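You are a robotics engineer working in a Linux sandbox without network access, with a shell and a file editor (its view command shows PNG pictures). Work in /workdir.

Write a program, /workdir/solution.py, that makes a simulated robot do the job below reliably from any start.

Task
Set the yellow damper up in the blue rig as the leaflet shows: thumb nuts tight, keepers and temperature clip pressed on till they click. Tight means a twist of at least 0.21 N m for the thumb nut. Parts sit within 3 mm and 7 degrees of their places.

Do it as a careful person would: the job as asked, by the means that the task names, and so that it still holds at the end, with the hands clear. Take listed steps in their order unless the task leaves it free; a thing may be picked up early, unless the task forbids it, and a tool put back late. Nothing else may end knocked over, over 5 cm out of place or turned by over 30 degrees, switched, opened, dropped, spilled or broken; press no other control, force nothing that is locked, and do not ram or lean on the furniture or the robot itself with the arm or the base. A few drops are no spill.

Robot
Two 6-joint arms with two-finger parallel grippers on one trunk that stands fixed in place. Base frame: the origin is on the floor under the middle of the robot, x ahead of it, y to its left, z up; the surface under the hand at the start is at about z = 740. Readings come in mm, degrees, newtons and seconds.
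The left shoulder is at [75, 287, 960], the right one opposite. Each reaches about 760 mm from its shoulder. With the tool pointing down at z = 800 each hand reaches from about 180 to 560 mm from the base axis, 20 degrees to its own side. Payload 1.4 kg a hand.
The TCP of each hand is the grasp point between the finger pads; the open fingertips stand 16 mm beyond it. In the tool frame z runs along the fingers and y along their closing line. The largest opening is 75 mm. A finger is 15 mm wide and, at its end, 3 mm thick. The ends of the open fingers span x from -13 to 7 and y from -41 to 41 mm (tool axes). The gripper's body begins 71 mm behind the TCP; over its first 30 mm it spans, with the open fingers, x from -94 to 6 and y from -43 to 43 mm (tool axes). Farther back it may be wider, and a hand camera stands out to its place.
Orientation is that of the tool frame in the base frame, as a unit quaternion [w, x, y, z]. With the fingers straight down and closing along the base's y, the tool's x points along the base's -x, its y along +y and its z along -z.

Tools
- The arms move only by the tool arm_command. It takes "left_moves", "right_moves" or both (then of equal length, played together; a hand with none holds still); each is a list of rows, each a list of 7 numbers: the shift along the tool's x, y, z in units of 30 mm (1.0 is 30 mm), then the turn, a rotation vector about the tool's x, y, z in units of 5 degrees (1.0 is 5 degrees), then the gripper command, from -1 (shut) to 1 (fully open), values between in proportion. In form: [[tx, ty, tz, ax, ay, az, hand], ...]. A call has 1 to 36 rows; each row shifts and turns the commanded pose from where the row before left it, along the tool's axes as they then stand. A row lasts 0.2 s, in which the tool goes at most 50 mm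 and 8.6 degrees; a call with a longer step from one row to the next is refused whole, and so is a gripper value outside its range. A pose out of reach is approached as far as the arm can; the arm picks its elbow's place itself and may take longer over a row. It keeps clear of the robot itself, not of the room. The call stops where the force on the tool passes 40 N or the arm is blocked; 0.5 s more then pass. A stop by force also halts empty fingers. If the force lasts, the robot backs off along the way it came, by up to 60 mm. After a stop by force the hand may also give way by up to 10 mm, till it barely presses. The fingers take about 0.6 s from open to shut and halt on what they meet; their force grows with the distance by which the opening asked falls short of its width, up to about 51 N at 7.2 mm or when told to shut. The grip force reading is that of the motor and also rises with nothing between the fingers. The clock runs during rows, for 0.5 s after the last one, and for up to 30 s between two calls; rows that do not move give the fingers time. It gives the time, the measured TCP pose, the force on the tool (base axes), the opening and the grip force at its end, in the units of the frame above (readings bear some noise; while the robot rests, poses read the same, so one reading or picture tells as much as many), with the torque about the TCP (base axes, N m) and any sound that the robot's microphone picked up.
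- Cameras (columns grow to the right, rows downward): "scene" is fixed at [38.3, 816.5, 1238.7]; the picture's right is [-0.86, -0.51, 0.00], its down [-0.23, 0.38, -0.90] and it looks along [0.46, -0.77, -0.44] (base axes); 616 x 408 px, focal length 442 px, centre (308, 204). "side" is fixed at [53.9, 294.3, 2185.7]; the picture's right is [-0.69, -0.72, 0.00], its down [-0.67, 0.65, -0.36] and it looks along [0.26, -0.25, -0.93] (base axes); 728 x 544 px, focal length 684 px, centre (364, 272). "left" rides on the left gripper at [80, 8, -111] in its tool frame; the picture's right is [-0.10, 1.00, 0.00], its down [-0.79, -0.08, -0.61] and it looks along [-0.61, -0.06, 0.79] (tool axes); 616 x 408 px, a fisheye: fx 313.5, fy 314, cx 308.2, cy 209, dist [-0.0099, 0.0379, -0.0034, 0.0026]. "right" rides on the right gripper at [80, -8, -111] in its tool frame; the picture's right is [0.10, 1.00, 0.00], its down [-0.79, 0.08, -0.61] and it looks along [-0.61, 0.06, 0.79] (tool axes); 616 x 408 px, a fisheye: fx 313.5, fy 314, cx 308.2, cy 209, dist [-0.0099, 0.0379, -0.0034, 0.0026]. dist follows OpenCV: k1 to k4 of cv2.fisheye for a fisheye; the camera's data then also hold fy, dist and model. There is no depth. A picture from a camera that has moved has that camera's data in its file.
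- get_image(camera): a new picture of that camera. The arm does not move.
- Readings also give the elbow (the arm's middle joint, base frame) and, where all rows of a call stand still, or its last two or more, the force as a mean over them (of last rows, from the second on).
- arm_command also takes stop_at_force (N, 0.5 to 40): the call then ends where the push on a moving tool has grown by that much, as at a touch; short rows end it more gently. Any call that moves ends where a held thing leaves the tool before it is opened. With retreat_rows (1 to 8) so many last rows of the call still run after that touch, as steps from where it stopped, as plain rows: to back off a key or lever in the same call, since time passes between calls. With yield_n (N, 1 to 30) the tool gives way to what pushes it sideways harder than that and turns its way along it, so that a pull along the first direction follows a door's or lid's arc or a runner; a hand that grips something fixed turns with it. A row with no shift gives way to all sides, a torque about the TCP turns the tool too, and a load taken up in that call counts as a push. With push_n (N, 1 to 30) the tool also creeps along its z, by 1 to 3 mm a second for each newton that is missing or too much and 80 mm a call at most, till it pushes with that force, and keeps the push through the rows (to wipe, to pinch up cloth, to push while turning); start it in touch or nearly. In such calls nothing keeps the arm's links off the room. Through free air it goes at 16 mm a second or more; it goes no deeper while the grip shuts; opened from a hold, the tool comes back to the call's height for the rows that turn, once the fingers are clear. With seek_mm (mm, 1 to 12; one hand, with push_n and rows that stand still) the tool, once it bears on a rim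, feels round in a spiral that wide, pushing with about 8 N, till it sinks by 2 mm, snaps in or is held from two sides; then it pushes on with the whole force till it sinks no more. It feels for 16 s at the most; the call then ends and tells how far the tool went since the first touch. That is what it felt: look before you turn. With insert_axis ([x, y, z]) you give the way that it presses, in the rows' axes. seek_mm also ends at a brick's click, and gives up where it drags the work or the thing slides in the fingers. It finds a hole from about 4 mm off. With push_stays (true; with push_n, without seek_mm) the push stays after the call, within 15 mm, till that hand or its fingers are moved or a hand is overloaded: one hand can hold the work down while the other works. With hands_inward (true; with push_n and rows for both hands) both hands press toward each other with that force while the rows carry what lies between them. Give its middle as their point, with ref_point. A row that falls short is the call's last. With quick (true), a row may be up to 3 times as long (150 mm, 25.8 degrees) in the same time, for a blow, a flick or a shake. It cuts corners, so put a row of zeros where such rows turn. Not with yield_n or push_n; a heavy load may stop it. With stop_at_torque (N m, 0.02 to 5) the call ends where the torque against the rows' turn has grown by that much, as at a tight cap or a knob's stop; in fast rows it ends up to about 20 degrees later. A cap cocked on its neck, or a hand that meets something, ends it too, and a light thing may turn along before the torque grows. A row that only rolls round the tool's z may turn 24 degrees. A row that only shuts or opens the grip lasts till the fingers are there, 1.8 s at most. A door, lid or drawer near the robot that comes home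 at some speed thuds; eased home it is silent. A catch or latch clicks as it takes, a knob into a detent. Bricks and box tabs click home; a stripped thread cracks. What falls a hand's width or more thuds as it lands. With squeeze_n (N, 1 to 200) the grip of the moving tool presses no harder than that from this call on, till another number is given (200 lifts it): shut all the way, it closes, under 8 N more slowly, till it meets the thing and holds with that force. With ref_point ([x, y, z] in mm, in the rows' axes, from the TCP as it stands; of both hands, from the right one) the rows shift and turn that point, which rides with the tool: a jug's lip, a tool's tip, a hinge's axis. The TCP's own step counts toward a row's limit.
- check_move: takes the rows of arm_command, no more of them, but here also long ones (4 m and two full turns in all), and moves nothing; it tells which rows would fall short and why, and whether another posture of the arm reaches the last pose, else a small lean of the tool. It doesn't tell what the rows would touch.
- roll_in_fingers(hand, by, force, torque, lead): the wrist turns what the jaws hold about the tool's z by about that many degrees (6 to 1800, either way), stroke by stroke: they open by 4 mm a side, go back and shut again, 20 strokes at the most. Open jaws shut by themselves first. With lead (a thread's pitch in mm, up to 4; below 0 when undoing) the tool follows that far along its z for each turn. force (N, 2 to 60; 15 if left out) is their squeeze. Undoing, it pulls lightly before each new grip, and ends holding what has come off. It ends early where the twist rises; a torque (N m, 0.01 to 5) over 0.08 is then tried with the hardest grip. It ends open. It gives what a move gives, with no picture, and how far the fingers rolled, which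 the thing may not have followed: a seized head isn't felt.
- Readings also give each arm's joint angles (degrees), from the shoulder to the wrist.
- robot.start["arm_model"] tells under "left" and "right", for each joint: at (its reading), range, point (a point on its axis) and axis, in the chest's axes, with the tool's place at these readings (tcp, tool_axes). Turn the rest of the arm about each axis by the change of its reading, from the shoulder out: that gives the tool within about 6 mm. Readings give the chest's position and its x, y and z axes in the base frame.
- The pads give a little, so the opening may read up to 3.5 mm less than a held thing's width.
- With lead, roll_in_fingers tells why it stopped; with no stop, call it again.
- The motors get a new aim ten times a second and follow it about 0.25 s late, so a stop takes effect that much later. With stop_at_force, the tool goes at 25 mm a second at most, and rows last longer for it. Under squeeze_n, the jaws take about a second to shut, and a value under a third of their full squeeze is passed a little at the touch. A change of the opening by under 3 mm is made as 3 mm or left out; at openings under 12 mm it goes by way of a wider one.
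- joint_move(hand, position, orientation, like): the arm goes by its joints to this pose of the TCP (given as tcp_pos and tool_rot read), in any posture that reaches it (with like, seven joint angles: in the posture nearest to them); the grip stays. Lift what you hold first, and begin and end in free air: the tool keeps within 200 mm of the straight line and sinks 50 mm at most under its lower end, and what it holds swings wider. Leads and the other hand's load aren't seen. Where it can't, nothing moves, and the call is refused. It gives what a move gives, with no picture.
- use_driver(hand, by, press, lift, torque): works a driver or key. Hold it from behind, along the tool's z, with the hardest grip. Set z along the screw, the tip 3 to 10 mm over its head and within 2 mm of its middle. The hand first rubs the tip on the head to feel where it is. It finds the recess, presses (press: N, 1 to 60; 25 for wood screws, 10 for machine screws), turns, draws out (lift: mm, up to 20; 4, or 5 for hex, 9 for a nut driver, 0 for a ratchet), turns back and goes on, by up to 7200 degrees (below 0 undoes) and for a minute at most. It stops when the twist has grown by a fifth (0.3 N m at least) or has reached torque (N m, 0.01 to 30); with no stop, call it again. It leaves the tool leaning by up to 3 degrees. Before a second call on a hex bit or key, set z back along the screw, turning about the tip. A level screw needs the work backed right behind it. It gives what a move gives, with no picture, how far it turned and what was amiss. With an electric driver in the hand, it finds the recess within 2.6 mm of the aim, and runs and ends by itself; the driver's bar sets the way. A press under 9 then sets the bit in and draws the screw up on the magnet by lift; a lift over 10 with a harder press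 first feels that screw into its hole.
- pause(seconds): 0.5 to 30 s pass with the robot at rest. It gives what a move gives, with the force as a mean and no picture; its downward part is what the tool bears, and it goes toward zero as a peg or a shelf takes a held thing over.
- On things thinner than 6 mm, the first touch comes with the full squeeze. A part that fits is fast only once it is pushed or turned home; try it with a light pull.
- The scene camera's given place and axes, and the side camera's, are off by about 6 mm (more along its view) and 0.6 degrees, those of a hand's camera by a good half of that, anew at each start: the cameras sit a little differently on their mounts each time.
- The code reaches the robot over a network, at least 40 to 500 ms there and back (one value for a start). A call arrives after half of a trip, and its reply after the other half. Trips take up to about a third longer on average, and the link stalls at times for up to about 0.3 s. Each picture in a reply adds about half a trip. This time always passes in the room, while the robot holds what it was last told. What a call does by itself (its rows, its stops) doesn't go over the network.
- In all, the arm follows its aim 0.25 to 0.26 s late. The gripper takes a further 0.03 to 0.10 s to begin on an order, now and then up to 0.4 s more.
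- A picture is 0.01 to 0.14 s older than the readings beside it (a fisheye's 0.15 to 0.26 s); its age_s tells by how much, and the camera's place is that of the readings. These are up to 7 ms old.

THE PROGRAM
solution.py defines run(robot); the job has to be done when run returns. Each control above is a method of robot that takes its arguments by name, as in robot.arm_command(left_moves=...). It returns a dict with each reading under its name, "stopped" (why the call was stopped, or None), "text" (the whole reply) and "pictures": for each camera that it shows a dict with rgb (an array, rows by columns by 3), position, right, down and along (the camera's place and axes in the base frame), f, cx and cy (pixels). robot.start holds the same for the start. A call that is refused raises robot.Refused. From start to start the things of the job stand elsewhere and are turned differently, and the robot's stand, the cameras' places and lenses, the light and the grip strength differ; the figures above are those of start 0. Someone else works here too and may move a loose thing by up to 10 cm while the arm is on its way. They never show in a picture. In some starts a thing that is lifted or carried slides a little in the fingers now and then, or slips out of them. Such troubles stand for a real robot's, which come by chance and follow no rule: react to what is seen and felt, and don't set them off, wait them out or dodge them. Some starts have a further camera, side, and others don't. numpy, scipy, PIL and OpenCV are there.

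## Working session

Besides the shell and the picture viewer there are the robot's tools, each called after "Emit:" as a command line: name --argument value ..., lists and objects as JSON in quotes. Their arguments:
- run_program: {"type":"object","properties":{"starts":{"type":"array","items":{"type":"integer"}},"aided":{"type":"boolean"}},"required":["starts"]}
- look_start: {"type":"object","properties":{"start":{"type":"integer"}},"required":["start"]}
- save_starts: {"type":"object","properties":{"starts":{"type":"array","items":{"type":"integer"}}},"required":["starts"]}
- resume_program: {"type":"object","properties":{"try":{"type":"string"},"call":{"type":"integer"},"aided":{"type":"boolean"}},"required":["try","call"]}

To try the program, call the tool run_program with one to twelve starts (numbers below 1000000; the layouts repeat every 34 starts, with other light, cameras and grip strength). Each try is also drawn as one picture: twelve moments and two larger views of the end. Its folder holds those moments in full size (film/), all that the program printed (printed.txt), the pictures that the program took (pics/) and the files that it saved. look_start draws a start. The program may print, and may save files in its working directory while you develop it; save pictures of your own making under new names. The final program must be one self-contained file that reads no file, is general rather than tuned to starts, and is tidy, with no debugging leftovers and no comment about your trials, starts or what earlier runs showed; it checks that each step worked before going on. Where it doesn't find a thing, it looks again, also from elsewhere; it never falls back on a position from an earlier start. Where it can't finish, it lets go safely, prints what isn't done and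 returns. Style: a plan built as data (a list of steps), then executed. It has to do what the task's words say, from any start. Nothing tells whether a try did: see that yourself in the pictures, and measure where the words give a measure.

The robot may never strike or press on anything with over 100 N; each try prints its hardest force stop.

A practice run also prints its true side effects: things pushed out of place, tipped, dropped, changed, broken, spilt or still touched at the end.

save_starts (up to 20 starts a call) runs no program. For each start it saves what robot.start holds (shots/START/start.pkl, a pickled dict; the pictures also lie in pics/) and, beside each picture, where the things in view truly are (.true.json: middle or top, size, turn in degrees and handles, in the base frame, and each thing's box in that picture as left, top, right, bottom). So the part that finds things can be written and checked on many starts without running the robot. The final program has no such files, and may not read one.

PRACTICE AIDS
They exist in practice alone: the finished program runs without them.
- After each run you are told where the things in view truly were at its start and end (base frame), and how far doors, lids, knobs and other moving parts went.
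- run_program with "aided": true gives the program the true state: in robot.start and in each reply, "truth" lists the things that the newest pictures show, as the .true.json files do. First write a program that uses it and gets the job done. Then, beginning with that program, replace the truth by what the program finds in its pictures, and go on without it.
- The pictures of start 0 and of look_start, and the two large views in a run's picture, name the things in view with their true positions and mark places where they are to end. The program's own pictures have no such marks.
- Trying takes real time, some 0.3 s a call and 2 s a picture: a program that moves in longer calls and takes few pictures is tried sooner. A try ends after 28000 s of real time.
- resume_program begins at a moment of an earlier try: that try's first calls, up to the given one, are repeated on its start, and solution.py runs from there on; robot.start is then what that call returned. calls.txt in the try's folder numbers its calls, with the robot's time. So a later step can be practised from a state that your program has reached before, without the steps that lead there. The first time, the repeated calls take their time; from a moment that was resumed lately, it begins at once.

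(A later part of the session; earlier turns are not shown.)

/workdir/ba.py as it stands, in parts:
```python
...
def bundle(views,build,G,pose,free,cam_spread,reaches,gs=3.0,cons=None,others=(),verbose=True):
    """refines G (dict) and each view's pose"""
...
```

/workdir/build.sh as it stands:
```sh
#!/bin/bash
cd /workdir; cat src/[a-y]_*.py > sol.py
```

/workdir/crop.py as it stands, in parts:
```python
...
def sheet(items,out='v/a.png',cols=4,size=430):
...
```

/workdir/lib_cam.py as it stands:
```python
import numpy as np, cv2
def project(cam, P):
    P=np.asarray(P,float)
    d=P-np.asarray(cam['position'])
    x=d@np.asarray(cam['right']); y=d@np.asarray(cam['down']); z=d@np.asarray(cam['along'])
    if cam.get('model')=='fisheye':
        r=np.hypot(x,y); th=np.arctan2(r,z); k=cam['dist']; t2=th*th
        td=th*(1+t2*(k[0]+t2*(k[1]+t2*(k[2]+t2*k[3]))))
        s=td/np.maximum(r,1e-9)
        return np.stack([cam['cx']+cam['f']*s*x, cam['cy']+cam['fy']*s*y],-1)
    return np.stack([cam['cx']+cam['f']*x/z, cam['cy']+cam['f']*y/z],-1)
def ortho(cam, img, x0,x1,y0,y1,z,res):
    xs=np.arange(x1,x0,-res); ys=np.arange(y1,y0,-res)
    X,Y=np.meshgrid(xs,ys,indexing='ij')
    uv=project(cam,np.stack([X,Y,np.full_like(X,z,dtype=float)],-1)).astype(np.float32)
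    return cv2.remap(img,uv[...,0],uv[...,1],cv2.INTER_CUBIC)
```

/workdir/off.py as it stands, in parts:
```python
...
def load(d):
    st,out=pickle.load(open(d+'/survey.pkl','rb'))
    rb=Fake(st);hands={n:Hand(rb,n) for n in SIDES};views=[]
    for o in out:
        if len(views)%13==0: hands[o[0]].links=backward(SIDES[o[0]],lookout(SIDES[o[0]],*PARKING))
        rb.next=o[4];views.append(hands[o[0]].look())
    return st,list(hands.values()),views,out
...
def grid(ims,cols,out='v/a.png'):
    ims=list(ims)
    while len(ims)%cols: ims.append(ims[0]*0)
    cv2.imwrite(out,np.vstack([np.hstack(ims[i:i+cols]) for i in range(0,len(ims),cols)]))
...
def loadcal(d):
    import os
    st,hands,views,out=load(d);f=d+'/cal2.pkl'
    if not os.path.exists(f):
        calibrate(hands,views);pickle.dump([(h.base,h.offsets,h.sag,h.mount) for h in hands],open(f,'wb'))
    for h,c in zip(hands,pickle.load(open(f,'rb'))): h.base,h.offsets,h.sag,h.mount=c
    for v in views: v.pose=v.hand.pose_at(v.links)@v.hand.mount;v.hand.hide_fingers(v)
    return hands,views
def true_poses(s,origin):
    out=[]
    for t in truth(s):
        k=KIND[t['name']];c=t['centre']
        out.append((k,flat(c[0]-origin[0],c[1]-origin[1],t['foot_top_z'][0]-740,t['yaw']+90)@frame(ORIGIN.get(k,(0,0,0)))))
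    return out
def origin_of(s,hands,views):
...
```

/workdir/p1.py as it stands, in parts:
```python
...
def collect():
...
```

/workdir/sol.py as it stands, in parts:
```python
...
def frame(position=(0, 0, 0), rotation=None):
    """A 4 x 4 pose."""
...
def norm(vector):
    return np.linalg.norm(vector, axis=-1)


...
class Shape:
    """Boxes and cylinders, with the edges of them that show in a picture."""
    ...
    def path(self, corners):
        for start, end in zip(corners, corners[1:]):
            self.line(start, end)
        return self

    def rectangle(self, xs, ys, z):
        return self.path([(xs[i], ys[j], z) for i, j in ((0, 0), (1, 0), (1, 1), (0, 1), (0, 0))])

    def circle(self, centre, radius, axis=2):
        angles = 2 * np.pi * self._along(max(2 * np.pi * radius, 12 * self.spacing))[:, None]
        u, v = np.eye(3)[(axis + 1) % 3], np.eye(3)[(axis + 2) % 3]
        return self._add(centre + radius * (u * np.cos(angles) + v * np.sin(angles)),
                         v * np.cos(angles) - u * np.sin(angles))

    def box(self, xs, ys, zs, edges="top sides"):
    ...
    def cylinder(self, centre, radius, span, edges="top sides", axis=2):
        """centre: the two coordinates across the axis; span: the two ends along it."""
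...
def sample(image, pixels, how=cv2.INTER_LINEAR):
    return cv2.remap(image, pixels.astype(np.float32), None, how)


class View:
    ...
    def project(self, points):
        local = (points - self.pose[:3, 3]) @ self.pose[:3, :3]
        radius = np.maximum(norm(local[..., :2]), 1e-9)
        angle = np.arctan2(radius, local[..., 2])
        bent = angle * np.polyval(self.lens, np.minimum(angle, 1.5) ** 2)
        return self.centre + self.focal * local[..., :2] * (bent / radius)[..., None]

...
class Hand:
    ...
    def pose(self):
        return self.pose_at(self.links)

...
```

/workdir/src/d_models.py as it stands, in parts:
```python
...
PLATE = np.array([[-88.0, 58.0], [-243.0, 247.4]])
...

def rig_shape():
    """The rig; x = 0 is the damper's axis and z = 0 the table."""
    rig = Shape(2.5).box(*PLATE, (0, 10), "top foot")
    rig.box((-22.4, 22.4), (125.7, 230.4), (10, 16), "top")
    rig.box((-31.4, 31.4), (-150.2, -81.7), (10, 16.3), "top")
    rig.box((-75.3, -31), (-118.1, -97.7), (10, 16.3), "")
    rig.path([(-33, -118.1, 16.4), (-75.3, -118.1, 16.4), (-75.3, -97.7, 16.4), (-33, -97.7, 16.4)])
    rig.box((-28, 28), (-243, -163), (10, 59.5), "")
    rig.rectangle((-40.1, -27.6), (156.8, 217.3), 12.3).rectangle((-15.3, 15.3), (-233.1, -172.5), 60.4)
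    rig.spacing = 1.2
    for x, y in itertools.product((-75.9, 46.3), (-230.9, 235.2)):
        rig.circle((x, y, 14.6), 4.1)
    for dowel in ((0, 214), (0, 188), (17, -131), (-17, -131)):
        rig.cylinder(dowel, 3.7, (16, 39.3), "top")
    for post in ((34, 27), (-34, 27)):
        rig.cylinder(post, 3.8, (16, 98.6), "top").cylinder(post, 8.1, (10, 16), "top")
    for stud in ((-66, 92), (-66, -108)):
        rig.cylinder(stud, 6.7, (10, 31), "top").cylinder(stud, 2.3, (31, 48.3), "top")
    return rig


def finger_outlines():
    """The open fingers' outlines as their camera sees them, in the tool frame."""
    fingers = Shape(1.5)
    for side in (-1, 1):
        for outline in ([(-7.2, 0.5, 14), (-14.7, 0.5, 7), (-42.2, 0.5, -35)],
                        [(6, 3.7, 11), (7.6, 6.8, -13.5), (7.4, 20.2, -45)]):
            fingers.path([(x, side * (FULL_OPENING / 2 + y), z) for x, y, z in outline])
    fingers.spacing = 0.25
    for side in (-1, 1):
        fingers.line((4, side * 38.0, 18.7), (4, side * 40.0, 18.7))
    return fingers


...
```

```bash
cd /workdir && cat src/g_calibrate.py; cat solution.py; cat off.py; cat p1.py
```

```text
# ---------------------------------------------------------------- calibration on the rig

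# Heading (outward from straight ahead), distance from the shoulder, height, yaw, pitch.
LOOKOUTS = [(30, 240, 940, -50, 15), (5, 240, 885, 10, -22), (-30, 410, 895, -20, -5),
            (-30, 430, 900, -80, -15), (-20, 590, 890, -20, 40), (20, 520, 900, -50, 25),
            (10, 500, 950, -10, 20), (25, 440, 960, 30, 10), (25, 430, 895, 60, -5),
            (10, 400, 890, 70, -25), (-35, 450, 920, 80, -5), (-40, 320, 890, 90, 40),
            (10, 290, 950, 50, 10)]
PARKING = (65, 280, 960, 0, 0)


def lookout(side, outward, distance, height, yaw, pitch):
    place = shoulder(side) * (1, 1, 0) + turn(Z, side * outward) @ X * distance + Z * height
    return frame(place, pointing(side * (outward + yaw), pitch))


def calibrate_mount(hand, views):
    """Places the camera on the hand by where it shows the open fingers."""
    view = copy.copy(views[0])
    view.rgb = np.mean([other.rgb for other in views], 0).astype(np.uint8)
    view.pose, view.free = hand.given_mount, np.ones_like(view.free)
    fingers = finger_outlines()
    pixels = view.project(fingers.points)
    normals = (view.project(fingers.points + 0.1 * fingers.tangents) - pixels)[:, ::-1] * (1, -1)
    middles = view.project(np.sign(fingers.points) * (0, 39, 0) - 8 * Z)
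    normals *= 2 * np.sign(dot(pixels - middles, normals)) / norm(normals)[:, None]
    shifts = np.mgrid[-30:31, -30:31].reshape(2, -1, 1).transpose(1, 2, 0)
    light = view.rgb.max(2).astype(np.float32)
    contrast = sample(light, pixels + normals + shifts) - sample(light, pixels - normals + shifts)
    best = shifts[np.tanh(contrast / 30).mean(1).argmax(), 0]
    view.pose = shifted(view.pose, -view.pose[:3, :2] @ (best * 140 / view.focal))
    fit = fit_edges([view], [(fingers, frame())], np.zeros(3), (4, 4, 4, 0, 0, 0), reaches=(8, 4, 2, 2))
    hand.mount = shifted(view.pose, -fit.step[:3])
    for other in views:
        other.pose = hand.pose_at(other.links) @ hand.mount
        hand.hide_fingers(other)


def plate_outline(view):
    """The picture's blue and wood pixels, and rays to where the two meet."""
    tones = cv2.GaussianBlur(view.rgb, (0, 0), 1) @ TONES
    yellow = tones[..., 2] / (tones[..., 0] + 20)
    blue = cv2.morphologyEx((yellow < -0.35) * view.free, cv2.MORPH_OPEN, np.ones((5, 5)))
    wood = cv2.morphologyEx((yellow > 0.12) * view.free, cv2.MORPH_OPEN, np.ones((5, 5)))
    rim = (blue > cv2.erode(blue, None)) & (cv2.dilate(wood, np.ones((11, 11))) > 0)
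    return blue, view.rays(np.argwhere(rim)[::5, ::-1])


def rough_rig_pose(views, blues):
    cell = 10.0
    grid = np.stack(np.meshgrid(np.arange(150, 900, cell), np.arange(-700, 700, cell), TABLE, indexing="ij"), -1)
    pixels = [view.project(grid[:, :, 0]) for view in views]
    seen = sum(sample(view.free, at).astype(float) for view, at in zip(views, pixels))
    share = sum(sample(blue, at).astype(float) for blue, at in zip(blues, pixels)) / (seen + 1)
    score = ndimage.uniform_filter(share, np.round(np.ptp(PLATE, axis=1) / cell).astype(int))
    x, y, _ = grid[np.unravel_index(score.argmax(), score.shape)][0]
    return flat(x - PLATE[0].mean(), y - PLATE[1].mean(), TABLE)


def calibrate(hands, views):
    """Fits the arms' errors to views of the rig, and makes the rig's frame the world's.
    Returns how many views showed the rig clearly."""
    for hand in hands:
        calibrate_mount(hand, [view for view in views if view.hand is hand])
    blues, outlines = zip(*map(plate_outline, views))
    rough = rough_rig_pose(views, blues)
    mounts = [hand.mount for hand in hands]
    mean = np.array([[0, 0, 0, 0, 0, 0], [0, 0.04, 0.02, 0.5, 0.7, 0.6],
                     [0, 0, 0, 0, 0, 0], [0, 0, -4.8, 0, -0.8, 0]])
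    spread = np.array([[2, 2, 2, 2, 2, 2], [0, 0.03, 0.06, 0.15, 0.25, 0],
                       [0.5, 0.3, 0.5, 0.4, 0.4, 0.4], [3, 3, 2, 0.2, 0.25, 0]])

    def adopt(unknowns):
        for hand, mount, scaled in zip(hands, mounts, unknowns[3:].reshape(-1, *mean.shape)):
            hand.offsets, hand.sag, mount_step, base_step = mean + spread * scaled
            hand.mount = nudged(mount, mount_step, np.zeros(3))
            hand.base = nudged(frame(), base_step, shoulder(hand.side))
            own = [view for view in views if view.hand is hand]
            for view, pose in zip(own, hand.pose_at(np.array([view.links for view in own]))):
                view.pose = pose @ hand.mount
        return rough @ flat(50 * unknowns[0], 50 * unknowns[1], 0, 5 * unknowns[2])

    def outline_misses(unknowns, scale):
        back = inverse(adopt(unknowns))
        points = apply(back, np.vstack([on_level(view.pose[:3, 3], rays @ view.pose[:3, :3].T, TABLE + 7)
                                        for view, rays in zip(views, outlines)]))[:, :2]
        miss = np.maximum(PLATE[:, 0] - points, points - PLATE[:, 1]).max(1) / scale
        return np.r_[0.5 * miss / np.sqrt(1 + miss ** 2), unknowns]

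    def edge_misses(unknowns, sightings):
        rig = adopt(unknowns)
        misses = [weight @ difference(seen @ inverse(view.pose) @ rig @ pivot, found @ pivot)
                  for view, seen, found, pivot, weight in sightings]
        return np.concatenate([miss / (1 + miss @ miss / 25) ** 0.25 for miss in misses] + [unknowns])

    unknowns = np.zeros(3 + len(hands) * mean.size)
    for scale in (40, 12, 4):
        unknowns = least_squares(outline_misses, unknowns, args=(scale,), max_nfev=12).x
    for reaches in ((6, 3, 2), (3, 2)):
        rig, sightings = adopt(unknowns), []
        for view in views:
            eye = view.pose[:3, 3]
            fit = fit_edges([view], [(RIG, rig)], eye, (4, 4, 4, 1, 1, 1), reaches=reaches)
            if fit.count > 60 and fit.support > 0.35:
                found = nudged(rig, fit.step, eye)
                floor = np.diag([0.4, 0.4, 0.4, 0.08, 0.08, 0.08]) ** 2
                covariance = np.linalg.inv(fit.information + 1e-4 * np.eye(6)) + floor
                sightings.append((view, view.pose, found, inverse(found) @ frame(eye),
                                  np.linalg.cholesky(np.linalg.inv(covariance)).T))
        unknowns = least_squares(edge_misses, unknowns, args=(sightings,), max_nfev=12).x
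    back = inverse(adopt(unknowns))
    for hand in hands:
        hand.base = back @ hand.base
    for view in views:
        view.pose = back @ view.pose
    return len(sightings)


import sys; sys.path.insert(0,'/workdir')
from sol import *
import pickle,time
np.set_printoptions(suppress=True,precision=2,linewidth=200)
def run(robot):
    hands=[Hand(robot,n) for n in SIDES];out=[]
    for h in hands:
        h.fix_aim()
        h.swing(backward(h.side,lookout(h.side,*PARKING)))
    for h in hands:
        for L in LOOKOUTS:
            q=backward(h.side,lookout(h.side,*L))
            s=h.swing(q,3)
            if s: print(s)
            r=robot.get_image(camera=h.name)
            out.append((h.name,q,h.aim,h.joints,r['pictures'][h.name],r.get('truth')))
        h.swing(backward(h.side,lookout(h.side,*PARKING)))
    print(h.reply['time_s'])
    pickle.dump((robot.start,out),open('survey.pkl','wb'))
from sol import *
import pickle,time,glob,json,sys
np.set_printoptions(suppress=True,precision=2,linewidth=200)
class Fake:
    def __init__(s,start): s.start=start
    def get_image(s,camera): return {'pictures':{camera:s.next}}
def load(d):
    st,out=pickle.load(open(d+'/survey.pkl','rb'))
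    rb=Fake(st);hands={n:Hand(rb,n) for n in SIDES};views=[]
    for o in out:
        if len(views)%13==0: hands[o[0]].links=backward(SIDES[o[0]],lookout(SIDES[o[0]],*PARKING))
        rb.next=o[4];views.append(hands[o[0]].look())
    return st,list(hands.values()),views,out
def truth(s):
    T={}
    for f in glob.glob(f'shots/{s%34}/pics/*.true.json'):
        for t in json.load(open(f))['things']: T[(t['name'],tuple(t['centre']))]=t
    return list(T.values())
def draw(v,bodies,k=2,col=(0,255,0),others=(),im=None):
    if im is None: im=cv2.resize(v.rgb[...,::-1].copy(),None,fx=k,fy=k,interpolation=cv2.INTER_CUBIC)
    P,_=v.visible_edges(bodies,others)
    for u in v.project(P): cv2.circle(im,tuple(((u+.5)*k*16-8).astype(int)),10,col,-1,cv2.LINE_AA,4)
    return im
def grid(ims,cols,out='v/a.png'):
    ims=list(ims)
    while len(ims)%cols: ims.append(ims[0]*0)
    cv2.imwrite(out,np.vstack([np.hstack(ims[i:i+cols]) for i in range(0,len(ims),cols)]))
KIND={'load cell':'load cell','crosshead block':'crosshead','test damper':'damper','eye spacer':'spacer','eye bush':'bush','eye washer':'washer','load weight':'weight','stroke sensor':'sensor','load saddle':'saddle','thumb nut':'nut','sensor keeper':'keeper'}
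ORIGIN={'load cell':(0,-35,0),'crosshead':(0,9,0)}
def loadcal(d):
    import os
    st,hands,views,out=load(d);f=d+'/cal2.pkl'
    if not os.path.exists(f):
        calibrate(hands,views);pickle.dump([(h.base,h.offsets,h.sag,h.mount) for h in hands],open(f,'wb'))
    for h,c in zip(hands,pickle.load(open(f,'rb'))): h.base,h.offsets,h.sag,h.mount=c
    for v in views: v.pose=v.hand.pose_at(v.links)@v.hand.mount;v.hand.hide_fingers(v)
    return hands,views
def true_poses(s,origin):
    out=[]
    for t in truth(s):
        k=KIND[t['name']];c=t['centre']
        out.append((k,flat(c[0]-origin[0],c[1]-origin[1],t['foot_top_z'][0]-740,t['yaw']+90)@frame(ORIGIN.get(k,(0,0,0)))))
    return out
def origin_of(s,hands,views):
    import os
    O=pickle.load(open('v/origins.pkl','rb')) if os.path.exists('v/origins.pkl') else {}
    if s%34 in O: return O[s%34]
    o=-np.mean([h.base[:2,3] for h in hands],0)
    o=-np.mean([apply(h.base,shoulder(h.side))[:2]-shoulder(h.side)[:2] for h in hands],0)
    S=Shape(1.5).cylinder((0,0),25,(0,14),'top foot sides').circle((0,0,14),5)
    S2=Shape(1.5).cylinder((0,0),15,(0,12),'top foot sides').circle((0,0,12),5)
    for it in range(2):
        e=[]
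        for k,p in true_poses(s,o):
            if k in('weight','spacer'):
                vs=sorted([v for v in views if v.sees(p[None,:3,3])[0]],key=lambda v:norm(v.pose[:3,3]-p[:3,3]))[:4]
                f=fit_edges(vs,[(S if k=='weight' else S2,p)],p[:3,3],(8,8,0,0,0,0),reaches=(14,8,4,2));e.append(f.step[:2])
        o=o-np.median(e,0)
    print('origin',s,o,'scatter',np.array(e).ravel())
    O[s%34]=o;pickle.dump(O,open('v/origins.pkl','wb'));return o
def best_views(views,P,n=4):
    return sorted([v for v in views if v.sees(P).mean()>.8],key=lambda v:norm(v.pose[:3,3]-P.mean(0)))[:n]
from off import *
from ba import bundle
def ringpart(g): return Shape(1.2).cylinder((0,0),g['r'],(0,g['h']),'top foot sides').circle((0,0,g['h']),g['ri'])
def bush(g): return Shape(1.2).cylinder((0,0),g['r'],(g['h0'],g['h']),'top foot').circle((0,0,g['h']),g['ri']).cylinder((0,0),g['rb'],(0,g['h0']),'foot sides')
def keeper(g): return Shape(1).cylinder((0,0),g['r'],(0,g['h0']),'foot sides').cylinder((0,0),g['rt'],(g['h0'],g['h']),'top')
def pin(s,g,z): return s.cylinder((0,0),g['pr'],(z,g['pz']),'top sides')
def cell(g):
    s=Shape(1.5).box((-g['w'],g['w']),(g['y0'],g['y1']),(0,g['h']),'top foot sides')
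    for y in (g['a'],g['b']): s.circle((0,y,g['h']),g['ri'])
    return pin(s,g,g['h'])
def cross(g):
    s=Shape(1.5).box((-g['w'],g['w']),(g['y0'],g['y1']),(0,g['h']),'top foot sides')
    for x in (-g['a'],g['a']): s.circle((x,g['b'],g['h']),g['ri'])
    return pin(s,g,g['h'])
def saddle(g):
    s=Shape(1.5).box((-g['w'],g['w']),(-g['d'],g['d']),(0,g['h']),'top foot sides')
    for x in (-g['a'],g['a']): s.circle((x,0,g['h']),g['ri'])
    return pin(s,g,g['h'])
def damper(g):
    s=Shape(1.5)
    for y in (-g['e'],g['e']): s.cylinder((0,y),g['r'],(g['z0'],g['z1']),'top foot sides').circle((0,y,g['z1']),g['ri'])
    s.spacing=2.5
    s.cylinder((0,g['za']),g['R'],(g['y0'],g['y1']),'top foot sides',1).cylinder((0,g['za']),g['rr'],(-108,g['y0']),'sides',1)
    for y in (g['g0'],g['g1']): s.circle((0,y,g['za']),g['R'],1)
    return s
def sensor(g):
    s=Shape(1.2)
    for y in (-g['e'],g['e']): s.cylinder((0,y),g['r'],(g['z0'],g['z1']),'top').circle((0,y,g['z1']),g['ri'])
    s.spacing=2
    s.box((-g['w'],g['w']),(g['y0'],g['y1']),(0,g['h']),'top foot sides').cylinder((0,8),g['rr'],(-92,g['y0']),'',1).rectangle((-g['lw'],g['lw']),(g['l0'],g['l1']),g['h'])
    return s
M={'spacer':(ringpart,dict(r=15,h=12,ri=5.5)),'nut':(ringpart,dict(r=15,h=16,ri=5)),'weight':(ringpart,dict(r=25,h=14,ri=5.5)),'washer':(ringpart,dict(r=16,h=3,ri=5.5)),
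'bush':(bush,dict(r=14.5,h=27,h0=23,ri=5.5,rb=11)),'keeper':(keeper,dict(r=8,h0=10,rt=6.5,h=15)),
'load cell':(cell,dict(w=18,y0=-14,y1=84,h=22,a=44,b=70,ri=4.5,pr=5,pz=70)),'crosshead':(cross,dict(w=28,y0=-39,y1=20,h=22,a=17,b=-25,ri=4.5,pr=5,pz=70)),
'saddle':(saddle,dict(w=46,d=13,h=8,a=34,ri=4.5,pr=5,pz=44)),
'damper':(damper,dict(e=125,r=17,ri=11.5,z0=8,z1=28,za=18,R=18,y0=-15,y1=105,rr=6,g0=60,g1=80)),
'sensor':(sensor,dict(e=100,r=8,ri=3.5,z0=4,z1=12,w=8,h=16,y0=-20,y1=85,rr=2.5,lw=4,l0=0,l1=60))}
def collect():
    data={k:[] for k in M}
    for d in sorted(glob.glob('runs/008*')):
        s=int(d.split('start')[1]);hands,views=loadcal(d);o=origin_of(s,hands,views)
        for k,p in true_poses(s,o):
            S=M[k][0](M[k][1]);vs=best_views(views,apply(p,S.points[::5]),4 if k not in('damper','sensor') else 5)
            f=fit_edges(vs,[(S,p)],p[:3,3],(3,3,0,0,0,1 if k in('load cell','crosshead','saddle','damper','sensor') else 0),reaches=(5,3,2))
            if k in('load cell','crosshead'): print(k,p[:3,:3].T@f.step[:3],f.support)
            p=nudged(p,f.step)
            for v in vs:
                w=copy.copy(v);w.pose=inverse(p)@v.pose;data[k].append(w)
    return data
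if __name__=='__main__':
    data=collect();ims=[];R={}
    for k,(b,G) in M.items():
        print(k,end=': ');V=data[k]
        for it in range(3):
            P0=[v.pose for v in V]
            G=bundle(V,b,G,frame(),list(G),[.4,.4,.1,.02,.02,.1],(4,3,2) if it==0 else (2,),gs=3,verbose=it==2)
        R[k]=G
        v=min(V,key=lambda v:norm(v.pose[:3,3]));S=b(G);u=v.project(S.edges(v.pose[:3,3])[0]);c=(u.min(0)+u.max(0))/2;w=np.ptp(u,axis=0).max()*1.2+8;z=460/w
        im=cv2.warpAffine(v.rgb[...,::-1].copy(),np.array([[z,0,230-c[0]*z],[0,z,230-c[1]*z]]),(460,460),flags=cv2.INTER_CUBIC)
        for q in v.project(v.visible_edges([(S,frame())])[0]): cv2.circle(im,tuple(((q-c)*z+230).round().astype(int)),1,(0,255,0),-1)
        ims.append(im)
    grid(ims,4);pickle.dump(R,open('v/parts.pkl','wb'))
```

View /workdir/start0/pics/000_side.png

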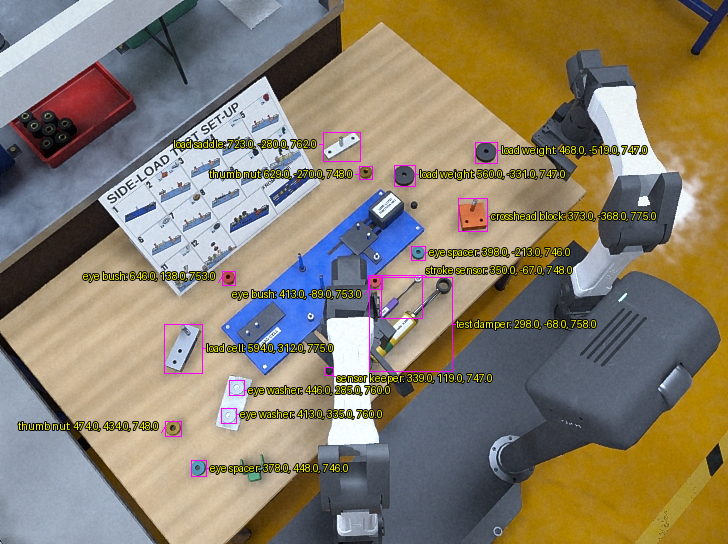

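```bash
cd /workdir && cat ba.py crop.py col.py; ls v runs; python -c "
import json
print(json.dumps(json.load(open('shots/0/pics/000_side.true.json')))[:3000])"
```

```text
from sol import *
def edges_world(S,pose,v):
    P,T=S.edges(apply(inverse(pose),v.pose[:3,3]));return apply(pose,P),T@pose[:3,:3].T
def bundle(views,build,G,pose,free,cam_spread,reaches,gs=3.0,cons=None,others=(),verbose=True):
    """refines G (dict) and each view's pose"""
    G=dict(G);G0=dict(G)
    for reach in reaches:
        S=build(G);Sd=[]
        for k in free:
            for e in (1e-3,-1e-3):
                s=build({**G,k:G[k]+e})
                if len(s.points)==len(S.points) and [len(o[0]) for o in s.outlines]==[len(o[0]) for o in S.outlines]: break
            Sd.append((s,e))
        H=np.eye(len(free))/gs**2;b=-np.array([G[k]-G0[k] for k in free])/gs**2;store=[];sup=[]
        for v in views:
            P,T=edges_world(S,pose,v);eye=v.pose[:3,3];back=inverse(pose)
            keep=v.sees(P);keep&=~S.hides(apply(back,eye),apply(back,P))
            if keep.sum()<10: store.append(None);continue
            g,con=v.edge_profiles(P[keep],T[keep],reach)
            off,st=nearest_edges(con,np.zeros(keep.sum()),max(reach/2,.8))
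            w=st/(1+(off/max(reach/2,.8))**2)**2
            cols=[]
            for s,e in Sd:
                Pd=edges_world(s,pose,v)[0]
                cols.append((((Pd-P)[keep]/e)*g).sum(1) if len(Pd)==len(P) else np.zeros(keep.sum()))
            A=np.array(cols).T
            c=P[keep].mean(0)
            B=np.c_[g,np.radians(np.cross(P[keep]-c,g))]
            Hb=(B.T*w)@B+np.diag(1/np.array(cam_spread,float)**2);Hab=(A.T*w)@B;bb=(B.T*w)@off
            H+=(A.T*w)@A-Hab@np.linalg.solve(Hb,Hab.T);b+=(A.T*w)@off-Hab@np.linalg.solve(Hb,bb)
            store.append((Hb,Hab,bb,c));sup.append(np.mean(st/(1+off**4)))
        for co,val in cons or []:
            a=np.array([co.get(k,0) for k in free],float);H+=1e4*np.outer(a,a);b+=1e4*a*(val-sum(c*G[k] for k,c in co.items()))
        dx=np.linalg.solve(H,b)
        for k,d in zip(free,dx): G[k]+=d
        for v,s in zip(views,store):
            if s: v.pose=inverse(nudged(frame(),np.linalg.solve(s[0],s[2]-s[1].T@dx),s[3]))@v.pose
    sd=np.sqrt(np.diag(np.linalg.inv(H)))
    if verbose: print('support',np.mean(sup).round(3),' '.join('%s=%.2f(%.2f)'%(k,G[k],s) for k,s in zip(free,sd)))
    return G
import pickle,cv2,numpy as np,sys
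def sheet(items,out='v/a.png',cols=4,size=430):
    ims=[]
    for im,(u,v,w),lab in items:
        M=np.array([[size/w,0,size/2-u*size/w],[0,size/w,size/2-v*size/w]])
        o=cv2.warpAffine(np.ascontiguousarray(im[...,::-1]),M,(size,size),flags=cv2.INTER_LANCZOS4)
        cv2.putText(o,str(lab),(2,16),0,0.55,(0,0,255),2);ims.append(o)
    while len(ims)%cols: ims.append(ims[0]*0)
    cv2.imwrite(out,np.vstack([np.hstack(ims[i:i+cols]) for i in range(0,len(ims),cols)]))
from off import *
ring=lambda r,z:np.array([(r*np.cos(a),r*np.sin(a),z) for a in np.arange(8)*np.pi/4])
PTS={'spacer':ring(10,12),'bush':ring(10,27),'washer':ring(11,3),'nut':ring(10,16),'keeper':ring(3,15),'weight':ring(16,14),
 'saddle':np.array([(x,y,8) for x in(-22,22) for y in (-7,7)]),'load cell':np.array([(x,y,22) for x in(-11,11) for y in (25,55,75)]),
 'crosshead':np.array([(x,y,22) for x in(-18,18) for y in (-10,10)]),'damper':np.array([(0,y,35) for y in (90,95,100)]),'sensor':np.array([(0,y,16) for y in (-10,-5,70,75)])}
D={k:[] for k in PTS};D['wood']=[]
for d in sorted(glob.glob('runs/008*')):
    s=int(d.split('start')[1]);hands,views=loadcal(d);o=origin_of(s,hands,views)
    g=np.mgrid[-270:170:20,-580:580:20,0:1].reshape(3,-1).T.astype(float)
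    g=g[RIG.distance(g)>20]
    for h in hands:
        W=[]
        for v in views:
            if v.hand is h:
                k=v.sees(g)&(norm(g-v.pose[:3,3])<450);W.append(sample(v.rgb,v.project(g[k])[None])[0])
        h.wood=np.median(np.vstack(W),0);print(h.wood,np.array([np.median(w[:,1]) for w in W]).round(),end=' ')
        D['wood']+=list(np.vstack(W)[::20]/h.wood)
    print()
    for k,p in true_poses(s,o):
        P=apply(p,PTS[k])
        for v in best_views(views,P,5):
            D[k].append(np.median(sample(v.rgb,v.project(P)[None])[0],0)/v.hand.wood)
for k,c in D.items():
    c=np.array(c)*[200,170,135];f=np.c_[np.log(c.mean(1)/168),(c[:,0]-c[:,1])/c.mean(1),((c[:,0]+c[:,1])/2-c[:,2])/c.mean(1)]
    print('%-10s'%k,len(c),*[np.percentile(f[:,i],[3,20,50,80,97]) for i in range(3)])
runs:
003_start0
004_start0
005_start0
005_start1
005_start2
006_start0
007_start6
008_start0
008_start12
008_start19
008_start22
008_start27
008_start3

v:
F.pkl
G.pkl
G2.pkl
P.pkl
a.png
cal.pkl
leaf.pkl
masks.pkl
o0.png
o1.png
origins.pkl
parts.pkl
poses.pkl
rigviews.pkl
s0.png
s1.png
{"time_s": 0.0, "things": [{"name": "load cell", "centre": [594.0, 312.0, 775.0], "size": [98.0, 36.0, 71.0], "yaw": -65.0, "tilt": 0, "foot_top_z": [740.0, 811.0], "box": [164, 324, 202, 373]}, {"name": "crosshead block", "centre": [373.0, -368.0, 775.0], "size": [59.0, 56.0, 71.0], "yaw": 142.0, "tilt": 0, "foot_top_z": [740.0, 811.0], "box": [458, 198, 487, 231]}, {"name": "test damper", "centre": [298.0, -68.0, 758.0], "size": [284.0, 36.0, 36.0], "yaw": -89.0, "tilt": 0, "foot_top_z": [740.0, 776.0], "box": [369, 277, 452, 371]}, {"name": "eye spacer", "centre": [378.0, 448.0, 746.0], "size": [30.0, 30.0, 12.0], "yaw": 140.0, "tilt": 0, "foot_top_z": [740.0, 752.0], "box": [191, 460, 206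, 476]}, {"name": "eye bush", "centre": [646.0, 138.0, 753.0], "size": [29.0, 29.0, 27.0], "yaw": 30.0, "tilt": 0, "foot_top_z": [740.0, 767.0], "box": [222, 271, 235, 285]}, {"name": "eye washer", "centre": [413.0, 335.0, 760.0], "size": [32.0, 32.0, 3.0], "yaw": -57.0, "tilt": 0, "foot_top_z": [759.0, 762.0], "box": [221, 408, 236, 423]}, {"name": "load weight", "centre": [560.0, -331.0, 747.0], "size": [50.0, 50.0, 14.0], "yaw": 106.0, "tilt": 0, "foot_top_z": [740.0, 754.0], "box": [394, 165, 415, 186]}, {"name": "eye spacer", "centre": [398.0, -213.0, 746.0], "size": [30.0, 30.0, 12.0], "yaw": -94.0, "tilt": 0, "foot_top_z": [740.0, 752.0], "box": [411, 246, 425, 260]}, {"name": "eye bush", "centre": [413.0, -89.0, 753.0], "size": [29.0, 29.0, 27.0], "yaw": -24.0, "tilt": 0, "foot_top_z": [740.0, 767.0], "box": [368, 275, 382, 289]}, {"name": "eye washer", "centre": [446.0, 285.0, 760.0], "size": [32.0, 32.0, 3.0], "yaw": -57.0, "tilt": 0, "foot_top_z": [759.0, 762.0], "box": [229, 380, 244, 395]}, {"name": "load weight", "centre": [468.0, -519.0, 747.0], "size": [50.0, 50.0, 14.0], "yaw": 161.0, "tilt": 0, "foot_top_z": [740.0, 754.0], "box": [475, 142, 497, 163]}, {"name": "stroke sensor", "centre": [350.0, -67.0, 748.0], "size": [216.0, 16.0, 16.0], "yaw": -88.0, "tilt": 0, "foot_top_z": [740.0, 756.0], "box": [381, 275, 422, 318]}, {"name": "load saddle", "centre": [723.0, -280.0, 762.0], "size": [26.0, 92.0, 45.0], "yaw": 171.0, "tilt": 0, "foot_top_z": [740.0, 785.0], "box": [323, 132, 360, 161]}, {"name": "thumb nut", "centre": [474.0, 434.0, 748.0], "size": [30.0, 30.0, 16.0], "yaw": 126.0, "tilt": 0, "foot_top_z": [740.0, 756.0], "box": [165, 421, 181, 436]}, {"name": "sensor keeper", "centre": [339.0, 119.0, 747.0], "size": [16.0, 16.0, 15.0], "yaw": -66.0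, "tilt": 0, "foot_top_z": [740.0, 755.0], "box": [325, 367, 333, 375]}, {"name": "thumb nut", "centre": [629.0, -270.0, 748.0], "size": [30.0, 30.0, 16.0], "yaw": 53.0, "tilt": 0, "foot_top_z": [740.0, 756.0], "box": [359, 166, 372, 179]}]}
```

```bash
cd /workdir && cat dv.py; cat l1.py; python -c "
import pickle
L=pickle.load(open('runs/006_start0/log.pkl','rb'));print(type(L),len(L));print(type(L[0]), L[43].keys() if isinstance(L[43],dict) else [type(x) for x in L[43]])"
```

```text
import numpy as np, pickle, time
from kin import *
np.set_printoptions(suppress=True,precision=2,linewidth=200)
def rows_to(p0,R0,p1,R1,g,step=35,ang=6):
    rv=Rot.from_matrix(R0.T@R1).as_rotvec()
    n=int(max(1,np.ceil(np.linalg.norm(p1-p0)/step),np.ceil(np.degrees(np.linalg.norm(rv))/ang)))
    rows=[];R=R0
    for i in range(n):
        rows.append([float(a) for a in list(R.T@(p1-p0)/n/30)+list(np.degrees(rv)/n/5)+[g]])
        R=R@Rot.from_rotvec(rv/n).as_matrix()
    return rows
class D:
    def __init__(s,robot):
        s.rb=robot;s.r=robot.start;s.log=[]
        s.cmd={h:pose(s.r,h) for h in SIDE};s.g={h:1.0 for h in SIDE};s.n=0
    def go(s,h,p1,R1=None,g=None,step=35,ang=6,hold=0,quiet=False,**kw):
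        p,R=s.cmd[h]; R1=R if R1 is None else R1; p1=np.array(p1,float)
        if margin(ik(h,p1,R1))<1: print('UNREACH',h,p1); return None
        if g is not None: s.g[h]=g
        rows=rows_to(p,R,p1,R1,s.g[h],step,ang)+[[0]*6+[s.g[h]]]*hold
        for i in range(0,len(rows),36):
            s.r=s.rb.arm_command(**{h+'_moves':rows[i:i+36]},**kw);s.n+=1
        s.cmd[h]=(p1,R1)
        q,Q=pose(s.r,h)
        if not quiet: print(s.n,h,'cmd',p1,'err',q-p1,np.degrees(Rot.from_matrix(Q@R1.T).as_rotvec()),'F',s.r[h+'_ft_force'],'w',s.r[h+'_grip_width'],s.r['stopped'])
        return s.r
    def pic(s,h,tag=''):
        r=s.rb.get_image(camera=h);s.n+=1
        c=dict(r['pictures'][h]);c['read']={k:v for k,v in s.r.items() if k not in('pictures','text')};c['cam']=h;c['tag']=tag;c['truth']=r.get('truth');c['n']=s.n
        s.log.append(c);return c
    def save(s): pickle.dump(s.log,open('log.pkl','wb'))
    def settle(s,h,p,R,n=2):
        qd=ik(h,np.array(p,float),R)
        for i in range(n):
            q=ik(h,*pose(s.r,h));qc=ik(h,*s.cmd[h])
            if q is None or qc is None: return
            qc=qc+(qd-q)
            qc[2]=max(qc[2],16)
            s.go(h,*fk(h,qc),hold=2,quiet=True)
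    def over(s,h,p,R,zs=930):
        p0,R0=s.cmd[h]
        p=np.array(p,float)
        q0=ik(h,p0,R0);q1=ik(h,p,R)
        pts=[]
        n=int(np.ceil(max(np.linalg.norm(p-p0)/25,np.abs(q1-q0).max()/5,1)))
        rows=[]
        for i in range(1,n+1):
            a,A=fk(h,q0+(q1-q0)*i/n)
            lift=max(0,p0[2]+(p[2]-p0[2])*i/n-a[2]); a=a+[0,0,lift]
            if margin(ik(h,a,A))<1: a,A=fk(h,q0+(q1-q0)*i/n)
            rows+=rows_to(*s.cmd[h],a,A,s.g[h],45,8);s.cmd[h]=(a,A)
        rows+=[[0]*6+[s.g[h]]]*3
        for i in range(0,len(rows),36):
            s.r=s.rb.arm_command(**{h+'_moves':rows[i:i+36]});s.n+=1
            if s.r['stopped']: print('STOP',s.r['stopped'])
import pickle,cv2,numpy as np
from lib_cam import *
L=pickle.load(open('runs/004_start0/log.pkl','rb'))
O=np.array([694.,252,753]);U=np.array([-8.6,-415.5,0]);U/=np.linalg.norm(U);V=np.array([145,-3,258.]);V/=np.linalg.norm(V)
res=0.3
a,b=np.meshgrid(np.arange(-20,440,res),np.arange(310,-20,-res))
P=O+a[...,None]*U+b[...,None]*V
out=[]
for c in L:
    uv=project(c,P).astype(np.float32)
    out.append(cv2.remap(c['rgb'][...,::-1].copy(),uv[...,0],uv[...,1],cv2.INTER_LANCZOS4))
pickle.dump(out,open('v/leaf.pkl','wb'))
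sm=[cv2.resize(o,None,fx=1/3,fy=1/3,interpolation=cv2.INTER_AREA) for o in out]
cv2.imwrite('v/a.png',np.vstack([np.hstack(sm[i*3:i*3+3]) for i in range(6)])[:,:])
<class 'list'> 89
<class 'dict'> dict_keys(['position', 'right', 'down', 'along', 'f', 'cx', 'cy', 'fy', 'dist', 'model', 'age_s', 'rgb', 'read', 'cam', 'tag', 'truth', 'n'])
```

```bash
cd /workdir && python -c "
import pickle,cv2,numpy as np
L=pickle.load(open('runs/006_start0/log.pkl','rb'))
from crop import sheet
it=[]
for i in range(43,47):
    im=L[i]['rgb'].astype(float);g=(im[...,1]-np.maximum(im[...,0],im[...,2]))/(im.mean(2)+10)>.2
    n,lab,st,ce=cv2.connectedComponentsWithStats(g.astype(np.uint8));k=1+st[1:,4].argmax()
    it.append((L[i]['rgb'],(*ce[k],max(st[k,2:4])*1.5),i))
sheet(it,cols=2,size=600)
"
```

```text
(no output)
```

View /workdir/v/a.png

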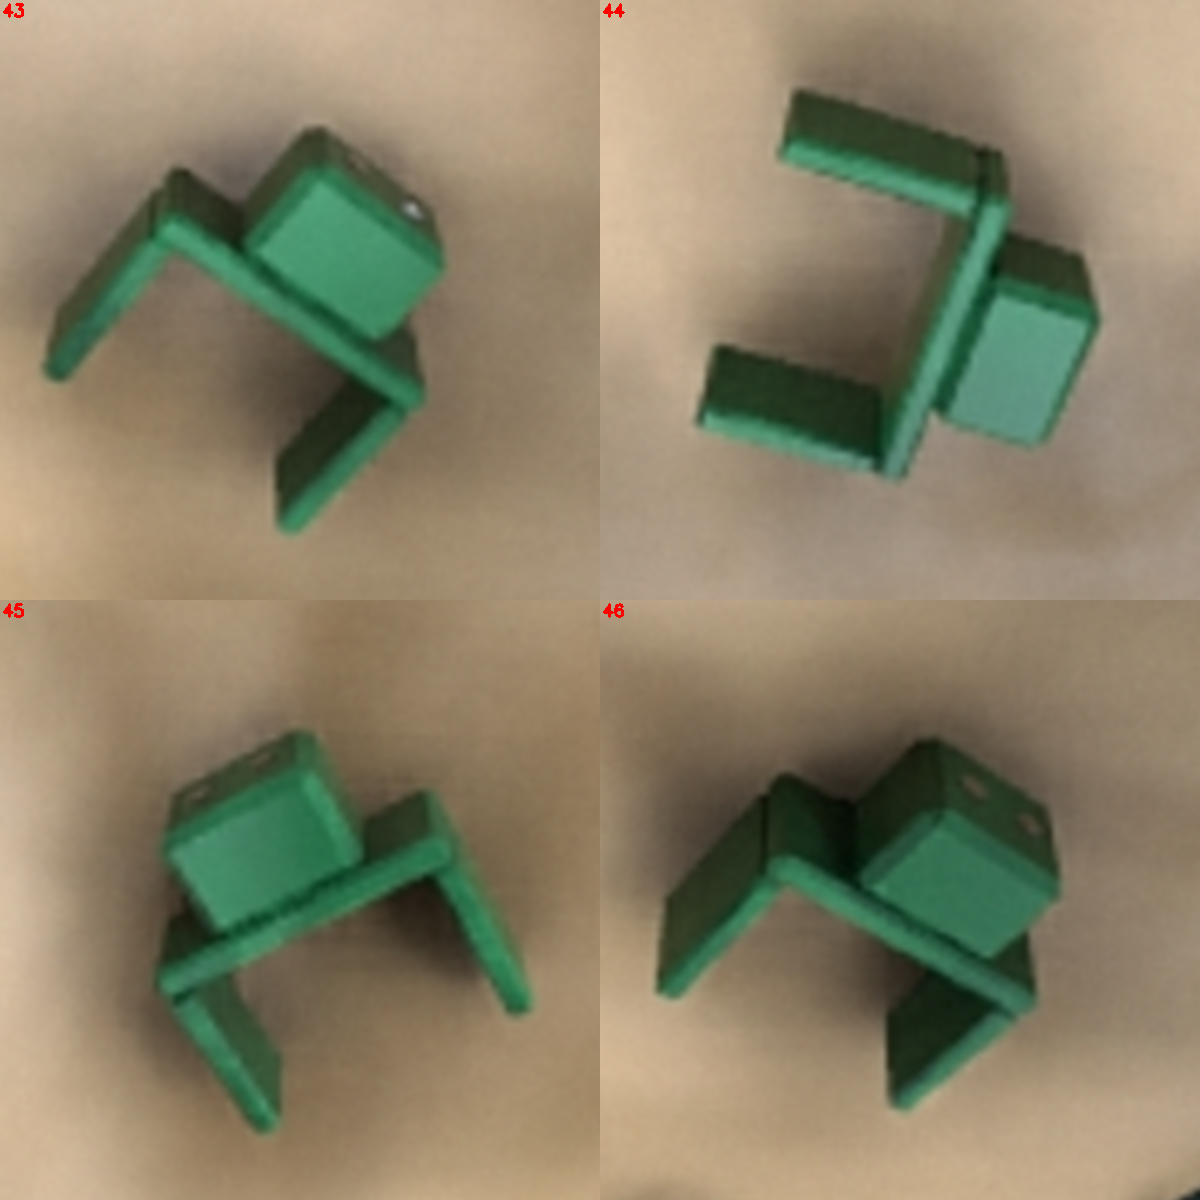

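```bash
cd /workdir && cat > p2.py <<'E'
from off import *
from ba import bundle
from p1 import collect
def ringpart(g): return Shape(1.2).cylinder((0,0),g['r'],(g['f'],g['h']),'top foot sides').circle((0,0,g['hi']),g['ri'])
def pin(s,g,z): return s.cylinder((0,0),g['pr'],(z,g['pz']),'top sides')
def cell(g):
    s=Shape(1.5).box((-g['w'],g['w']),(g['y0'],g['y1']),(g['f'],g['h']),'top foot sides')
    for y in (g['a'],g['b']): s.circle((0,y,g['hi']),g['ri'])
    return pin(s,g,g['h'])
def cross(g):
    s=Shape(1.5).box((-g['w'],g['w']),(g['y0'],g['y1']),(g['f'],g['h']),'top foot sides')
    for x in (-g['a'],g['a']): s.circle((x,g['b'],g['hi']),g['ri'])
    return pin(s,g,g['h'])
def saddle(g):
    s=Shape(1.5).box((-g['w'],g['w']),(-g['d'],g['d']),(g['f'],g['h']),'top foot sides')
    for x in (-g['a'],g['a']): s.circle((x,0,g['hi']),g['ri'])
    return pin(s,g,g['h'])
M={'spacer':(ringpart,dict(r=14.5,h=10,ri=5,f=-1,hi=10)),'nut':(ringpart,dict(r=14.5,h=14,ri=5,f=-1,hi=14)),'weight':(ringpart,dict(r=25,h=12,ri=5.5,f=-1,hi=12)),'washer':(ringpart,dict(r=16,h=1,ri=5.5,f=-2,hi=1)),
'load cell':(cell,dict(w=18,y0=-14,y1=84,h=19,a=44,b=70,ri=4,pr=5,pz=68,f=-1,hi=20)),'crosshead':(cross,dict(w=28,y0=-39,y1=20,h=19,a=17,b=-25,ri=4,pr=5,pz=68,f=-1,hi=20)),
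'saddle':(saddle,dict(w=46,d=13,h=10,a=34,ri=4,pr=5,pz=42,f=-1,hi=10))}
data=collect()
for k,(b,G) in M.items():
    print(k,end=': ');V=data[k]
    for it in range(3):
        G=bundle(V,b,G,frame(),list(G),[.4,.4,.01,.02,.02,.1],(3,2) if it==0 else (2,),gs=3,verbose=it==2)
E
OMP_NUM_THREADS=1 python p2.py | grep -v '^load cell \[\|^crosshead \['
```

```text
spacer: support 0.82 r=14.17(0.02) h=10.11(0.08) ri=4.86(0.04) f=-1.52(0.09) hi=10.48(0.09)
nut: support 0.533 r=14.54(0.02) h=14.33(0.09) ri=5.28(0.04) f=1.97(0.17) hi=14.17(0.11)
weight: support 0.731 r=24.78(0.02) h=11.52(0.07) ri=5.37(0.04) f=-0.18(0.09) hi=11.85(0.10)
washer: support 0.451 r=15.79(0.03) h=0.76(0.08) ri=5.54(0.05) f=-0.23(0.11) hi=0.62(0.12)
load cell: support 0.522 w=17.98(0.03) y0=-15.25(0.09) y1=82.25(0.10) h=19.94(0.09) a=43.32(0.13) b=69.22(0.13) ri=3.73(0.05) pr=4.47(0.05) pz=67.78(0.18) f=0.79(0.12) hi=20.13(0.12)
crosshead: support 0.692 w=27.95(0.03) y0=-41.60(0.06) y1=17.23(0.06) h=18.35(0.09) a=16.97(0.07) b=-27.67(0.08) ri=3.83(0.05) pr=4.73(0.03) pz=67.86(0.16) f=-0.79(0.11) hi=18.59(0.12)
saddle: support 0.627 w=46.14(0.05) d=13.12(0.03) h=9.07(0.09) a=34.14(0.06) ri=4.16(0.05) pr=4.81(0.04) pz=40.90(0.15) f=-2.28(0.12) hi=9.16(0.11)
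```

```bash
cd /workdir && python - <<'E'
s=open('src/d_models.py').read()
a=s.index('def rig_shape');b=s.index('def finger_outlines')
s=s[:a]+'''def rig_shape():
    """The rig; x = 0 is the damper's axis and z = 0 the table."""
    rig = Shape(2.5).box(*PLATE, (2, 12), "top foot")
    rig.box(PLATE[0] + (2, -2), PLATE[1] + (2, -2), (0, 14), "")
    rig.box((-22.4, 22.4), (125.7, 230.4), (12, 18), "top")
    rig.box((-31.4, 31.4), (-150.2, -81.7), (12, 18.3), "top")
    rig.box((-75.3, -31), (-118.1, -97.7), (12, 18.3), "")
    rig.path([(-33, -118.1, 18.4), (-75.3, -118.1, 18.4), (-75.3, -97.7, 18.4), (-33, -97.7, 18.4)])
    rig.box((-28, 28), (-243, -163), (12, 61.5), "")
    rig.rectangle((-40.1, -27.6), (156.8, 217.3), 14.3).rectangle((-15.3, 15.3), (-233.1, -172.5), 62.4)
    rig.spacing = 1.2
    for x, y in itertools.product((-75.9, 46.3), (-230.9, 235.2)):
        rig.circle((x, y, 16.6), 4.1)
    for dowel in ((0, 214), (0, 188), (17, -131), (-17, -131)):
        rig.cylinder(dowel, 3.7, (18, 41.3), "top")
    for post in ((34, 27), (-34, 27)):
        rig.cylinder(post, 3.8, (18, 100.6), "top").cylinder(post, 8.1, (12, 18), "top")
    for stud in ((-66, 92), (-66, -108)):
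        rig.cylinder(stud, 6.7, (12, 33), "top").cylinder(stud, 2.3, (33, 50.3), "top")
    return rig


'''+s[b:]
open('src/d_models.py','w').write(s)
s=open('src/g_calibrate.py').read()
s=s.replace('[0, 0, -4.8, 0, -0.8, 0]','[0, 0, -2.8, 0, -0.8, 0]').replace('TABLE + 7','TABLE + 9')
open('src/g_calibrate.py','w').write(s)
E
./build.sh; rm runs/008*/cal2.pkl; cat > o1.py <<'E'
from off import *
ims=[]
for d in sorted(glob.glob('runs/008*')):
    s=int(d.split('start')[1]);hands,views=loadcal(d)
    g=np.stack(np.meshgrid(np.arange(340,-300,-2.),np.arange(620,-620,-2.),8,indexing='ij'),-1)[:,:,0]
    W=0;A=0
    for v in views:
        u=v.project(g);r=v.pose[:3,3]-g;dd=norm(r);w=((300/dd)**2*r[...,2]/dd)**3*sample(v.free,u,cv2.INTER_NEAREST)
        A=A+w[...,None]*sample(v.rgb,u);W=W+w
    ims.append((A/(W[...,None]+1e-6)).astype(np.uint8)[...,::-1])
grid(ims,2)
P=np.array([p[:3,3] for s in range(34) if s in pickle.load(open('v/origins.pkl','rb')) for k,p in true_poses(s,origin_of(s,0,0))]);print(P.min(0),P.max(0))
E
OMP_NUM_THREADS=1 python o1.py
```

```text
[-255.04 -497.04    0.  ] [207.44 469.96  19.  ]
```

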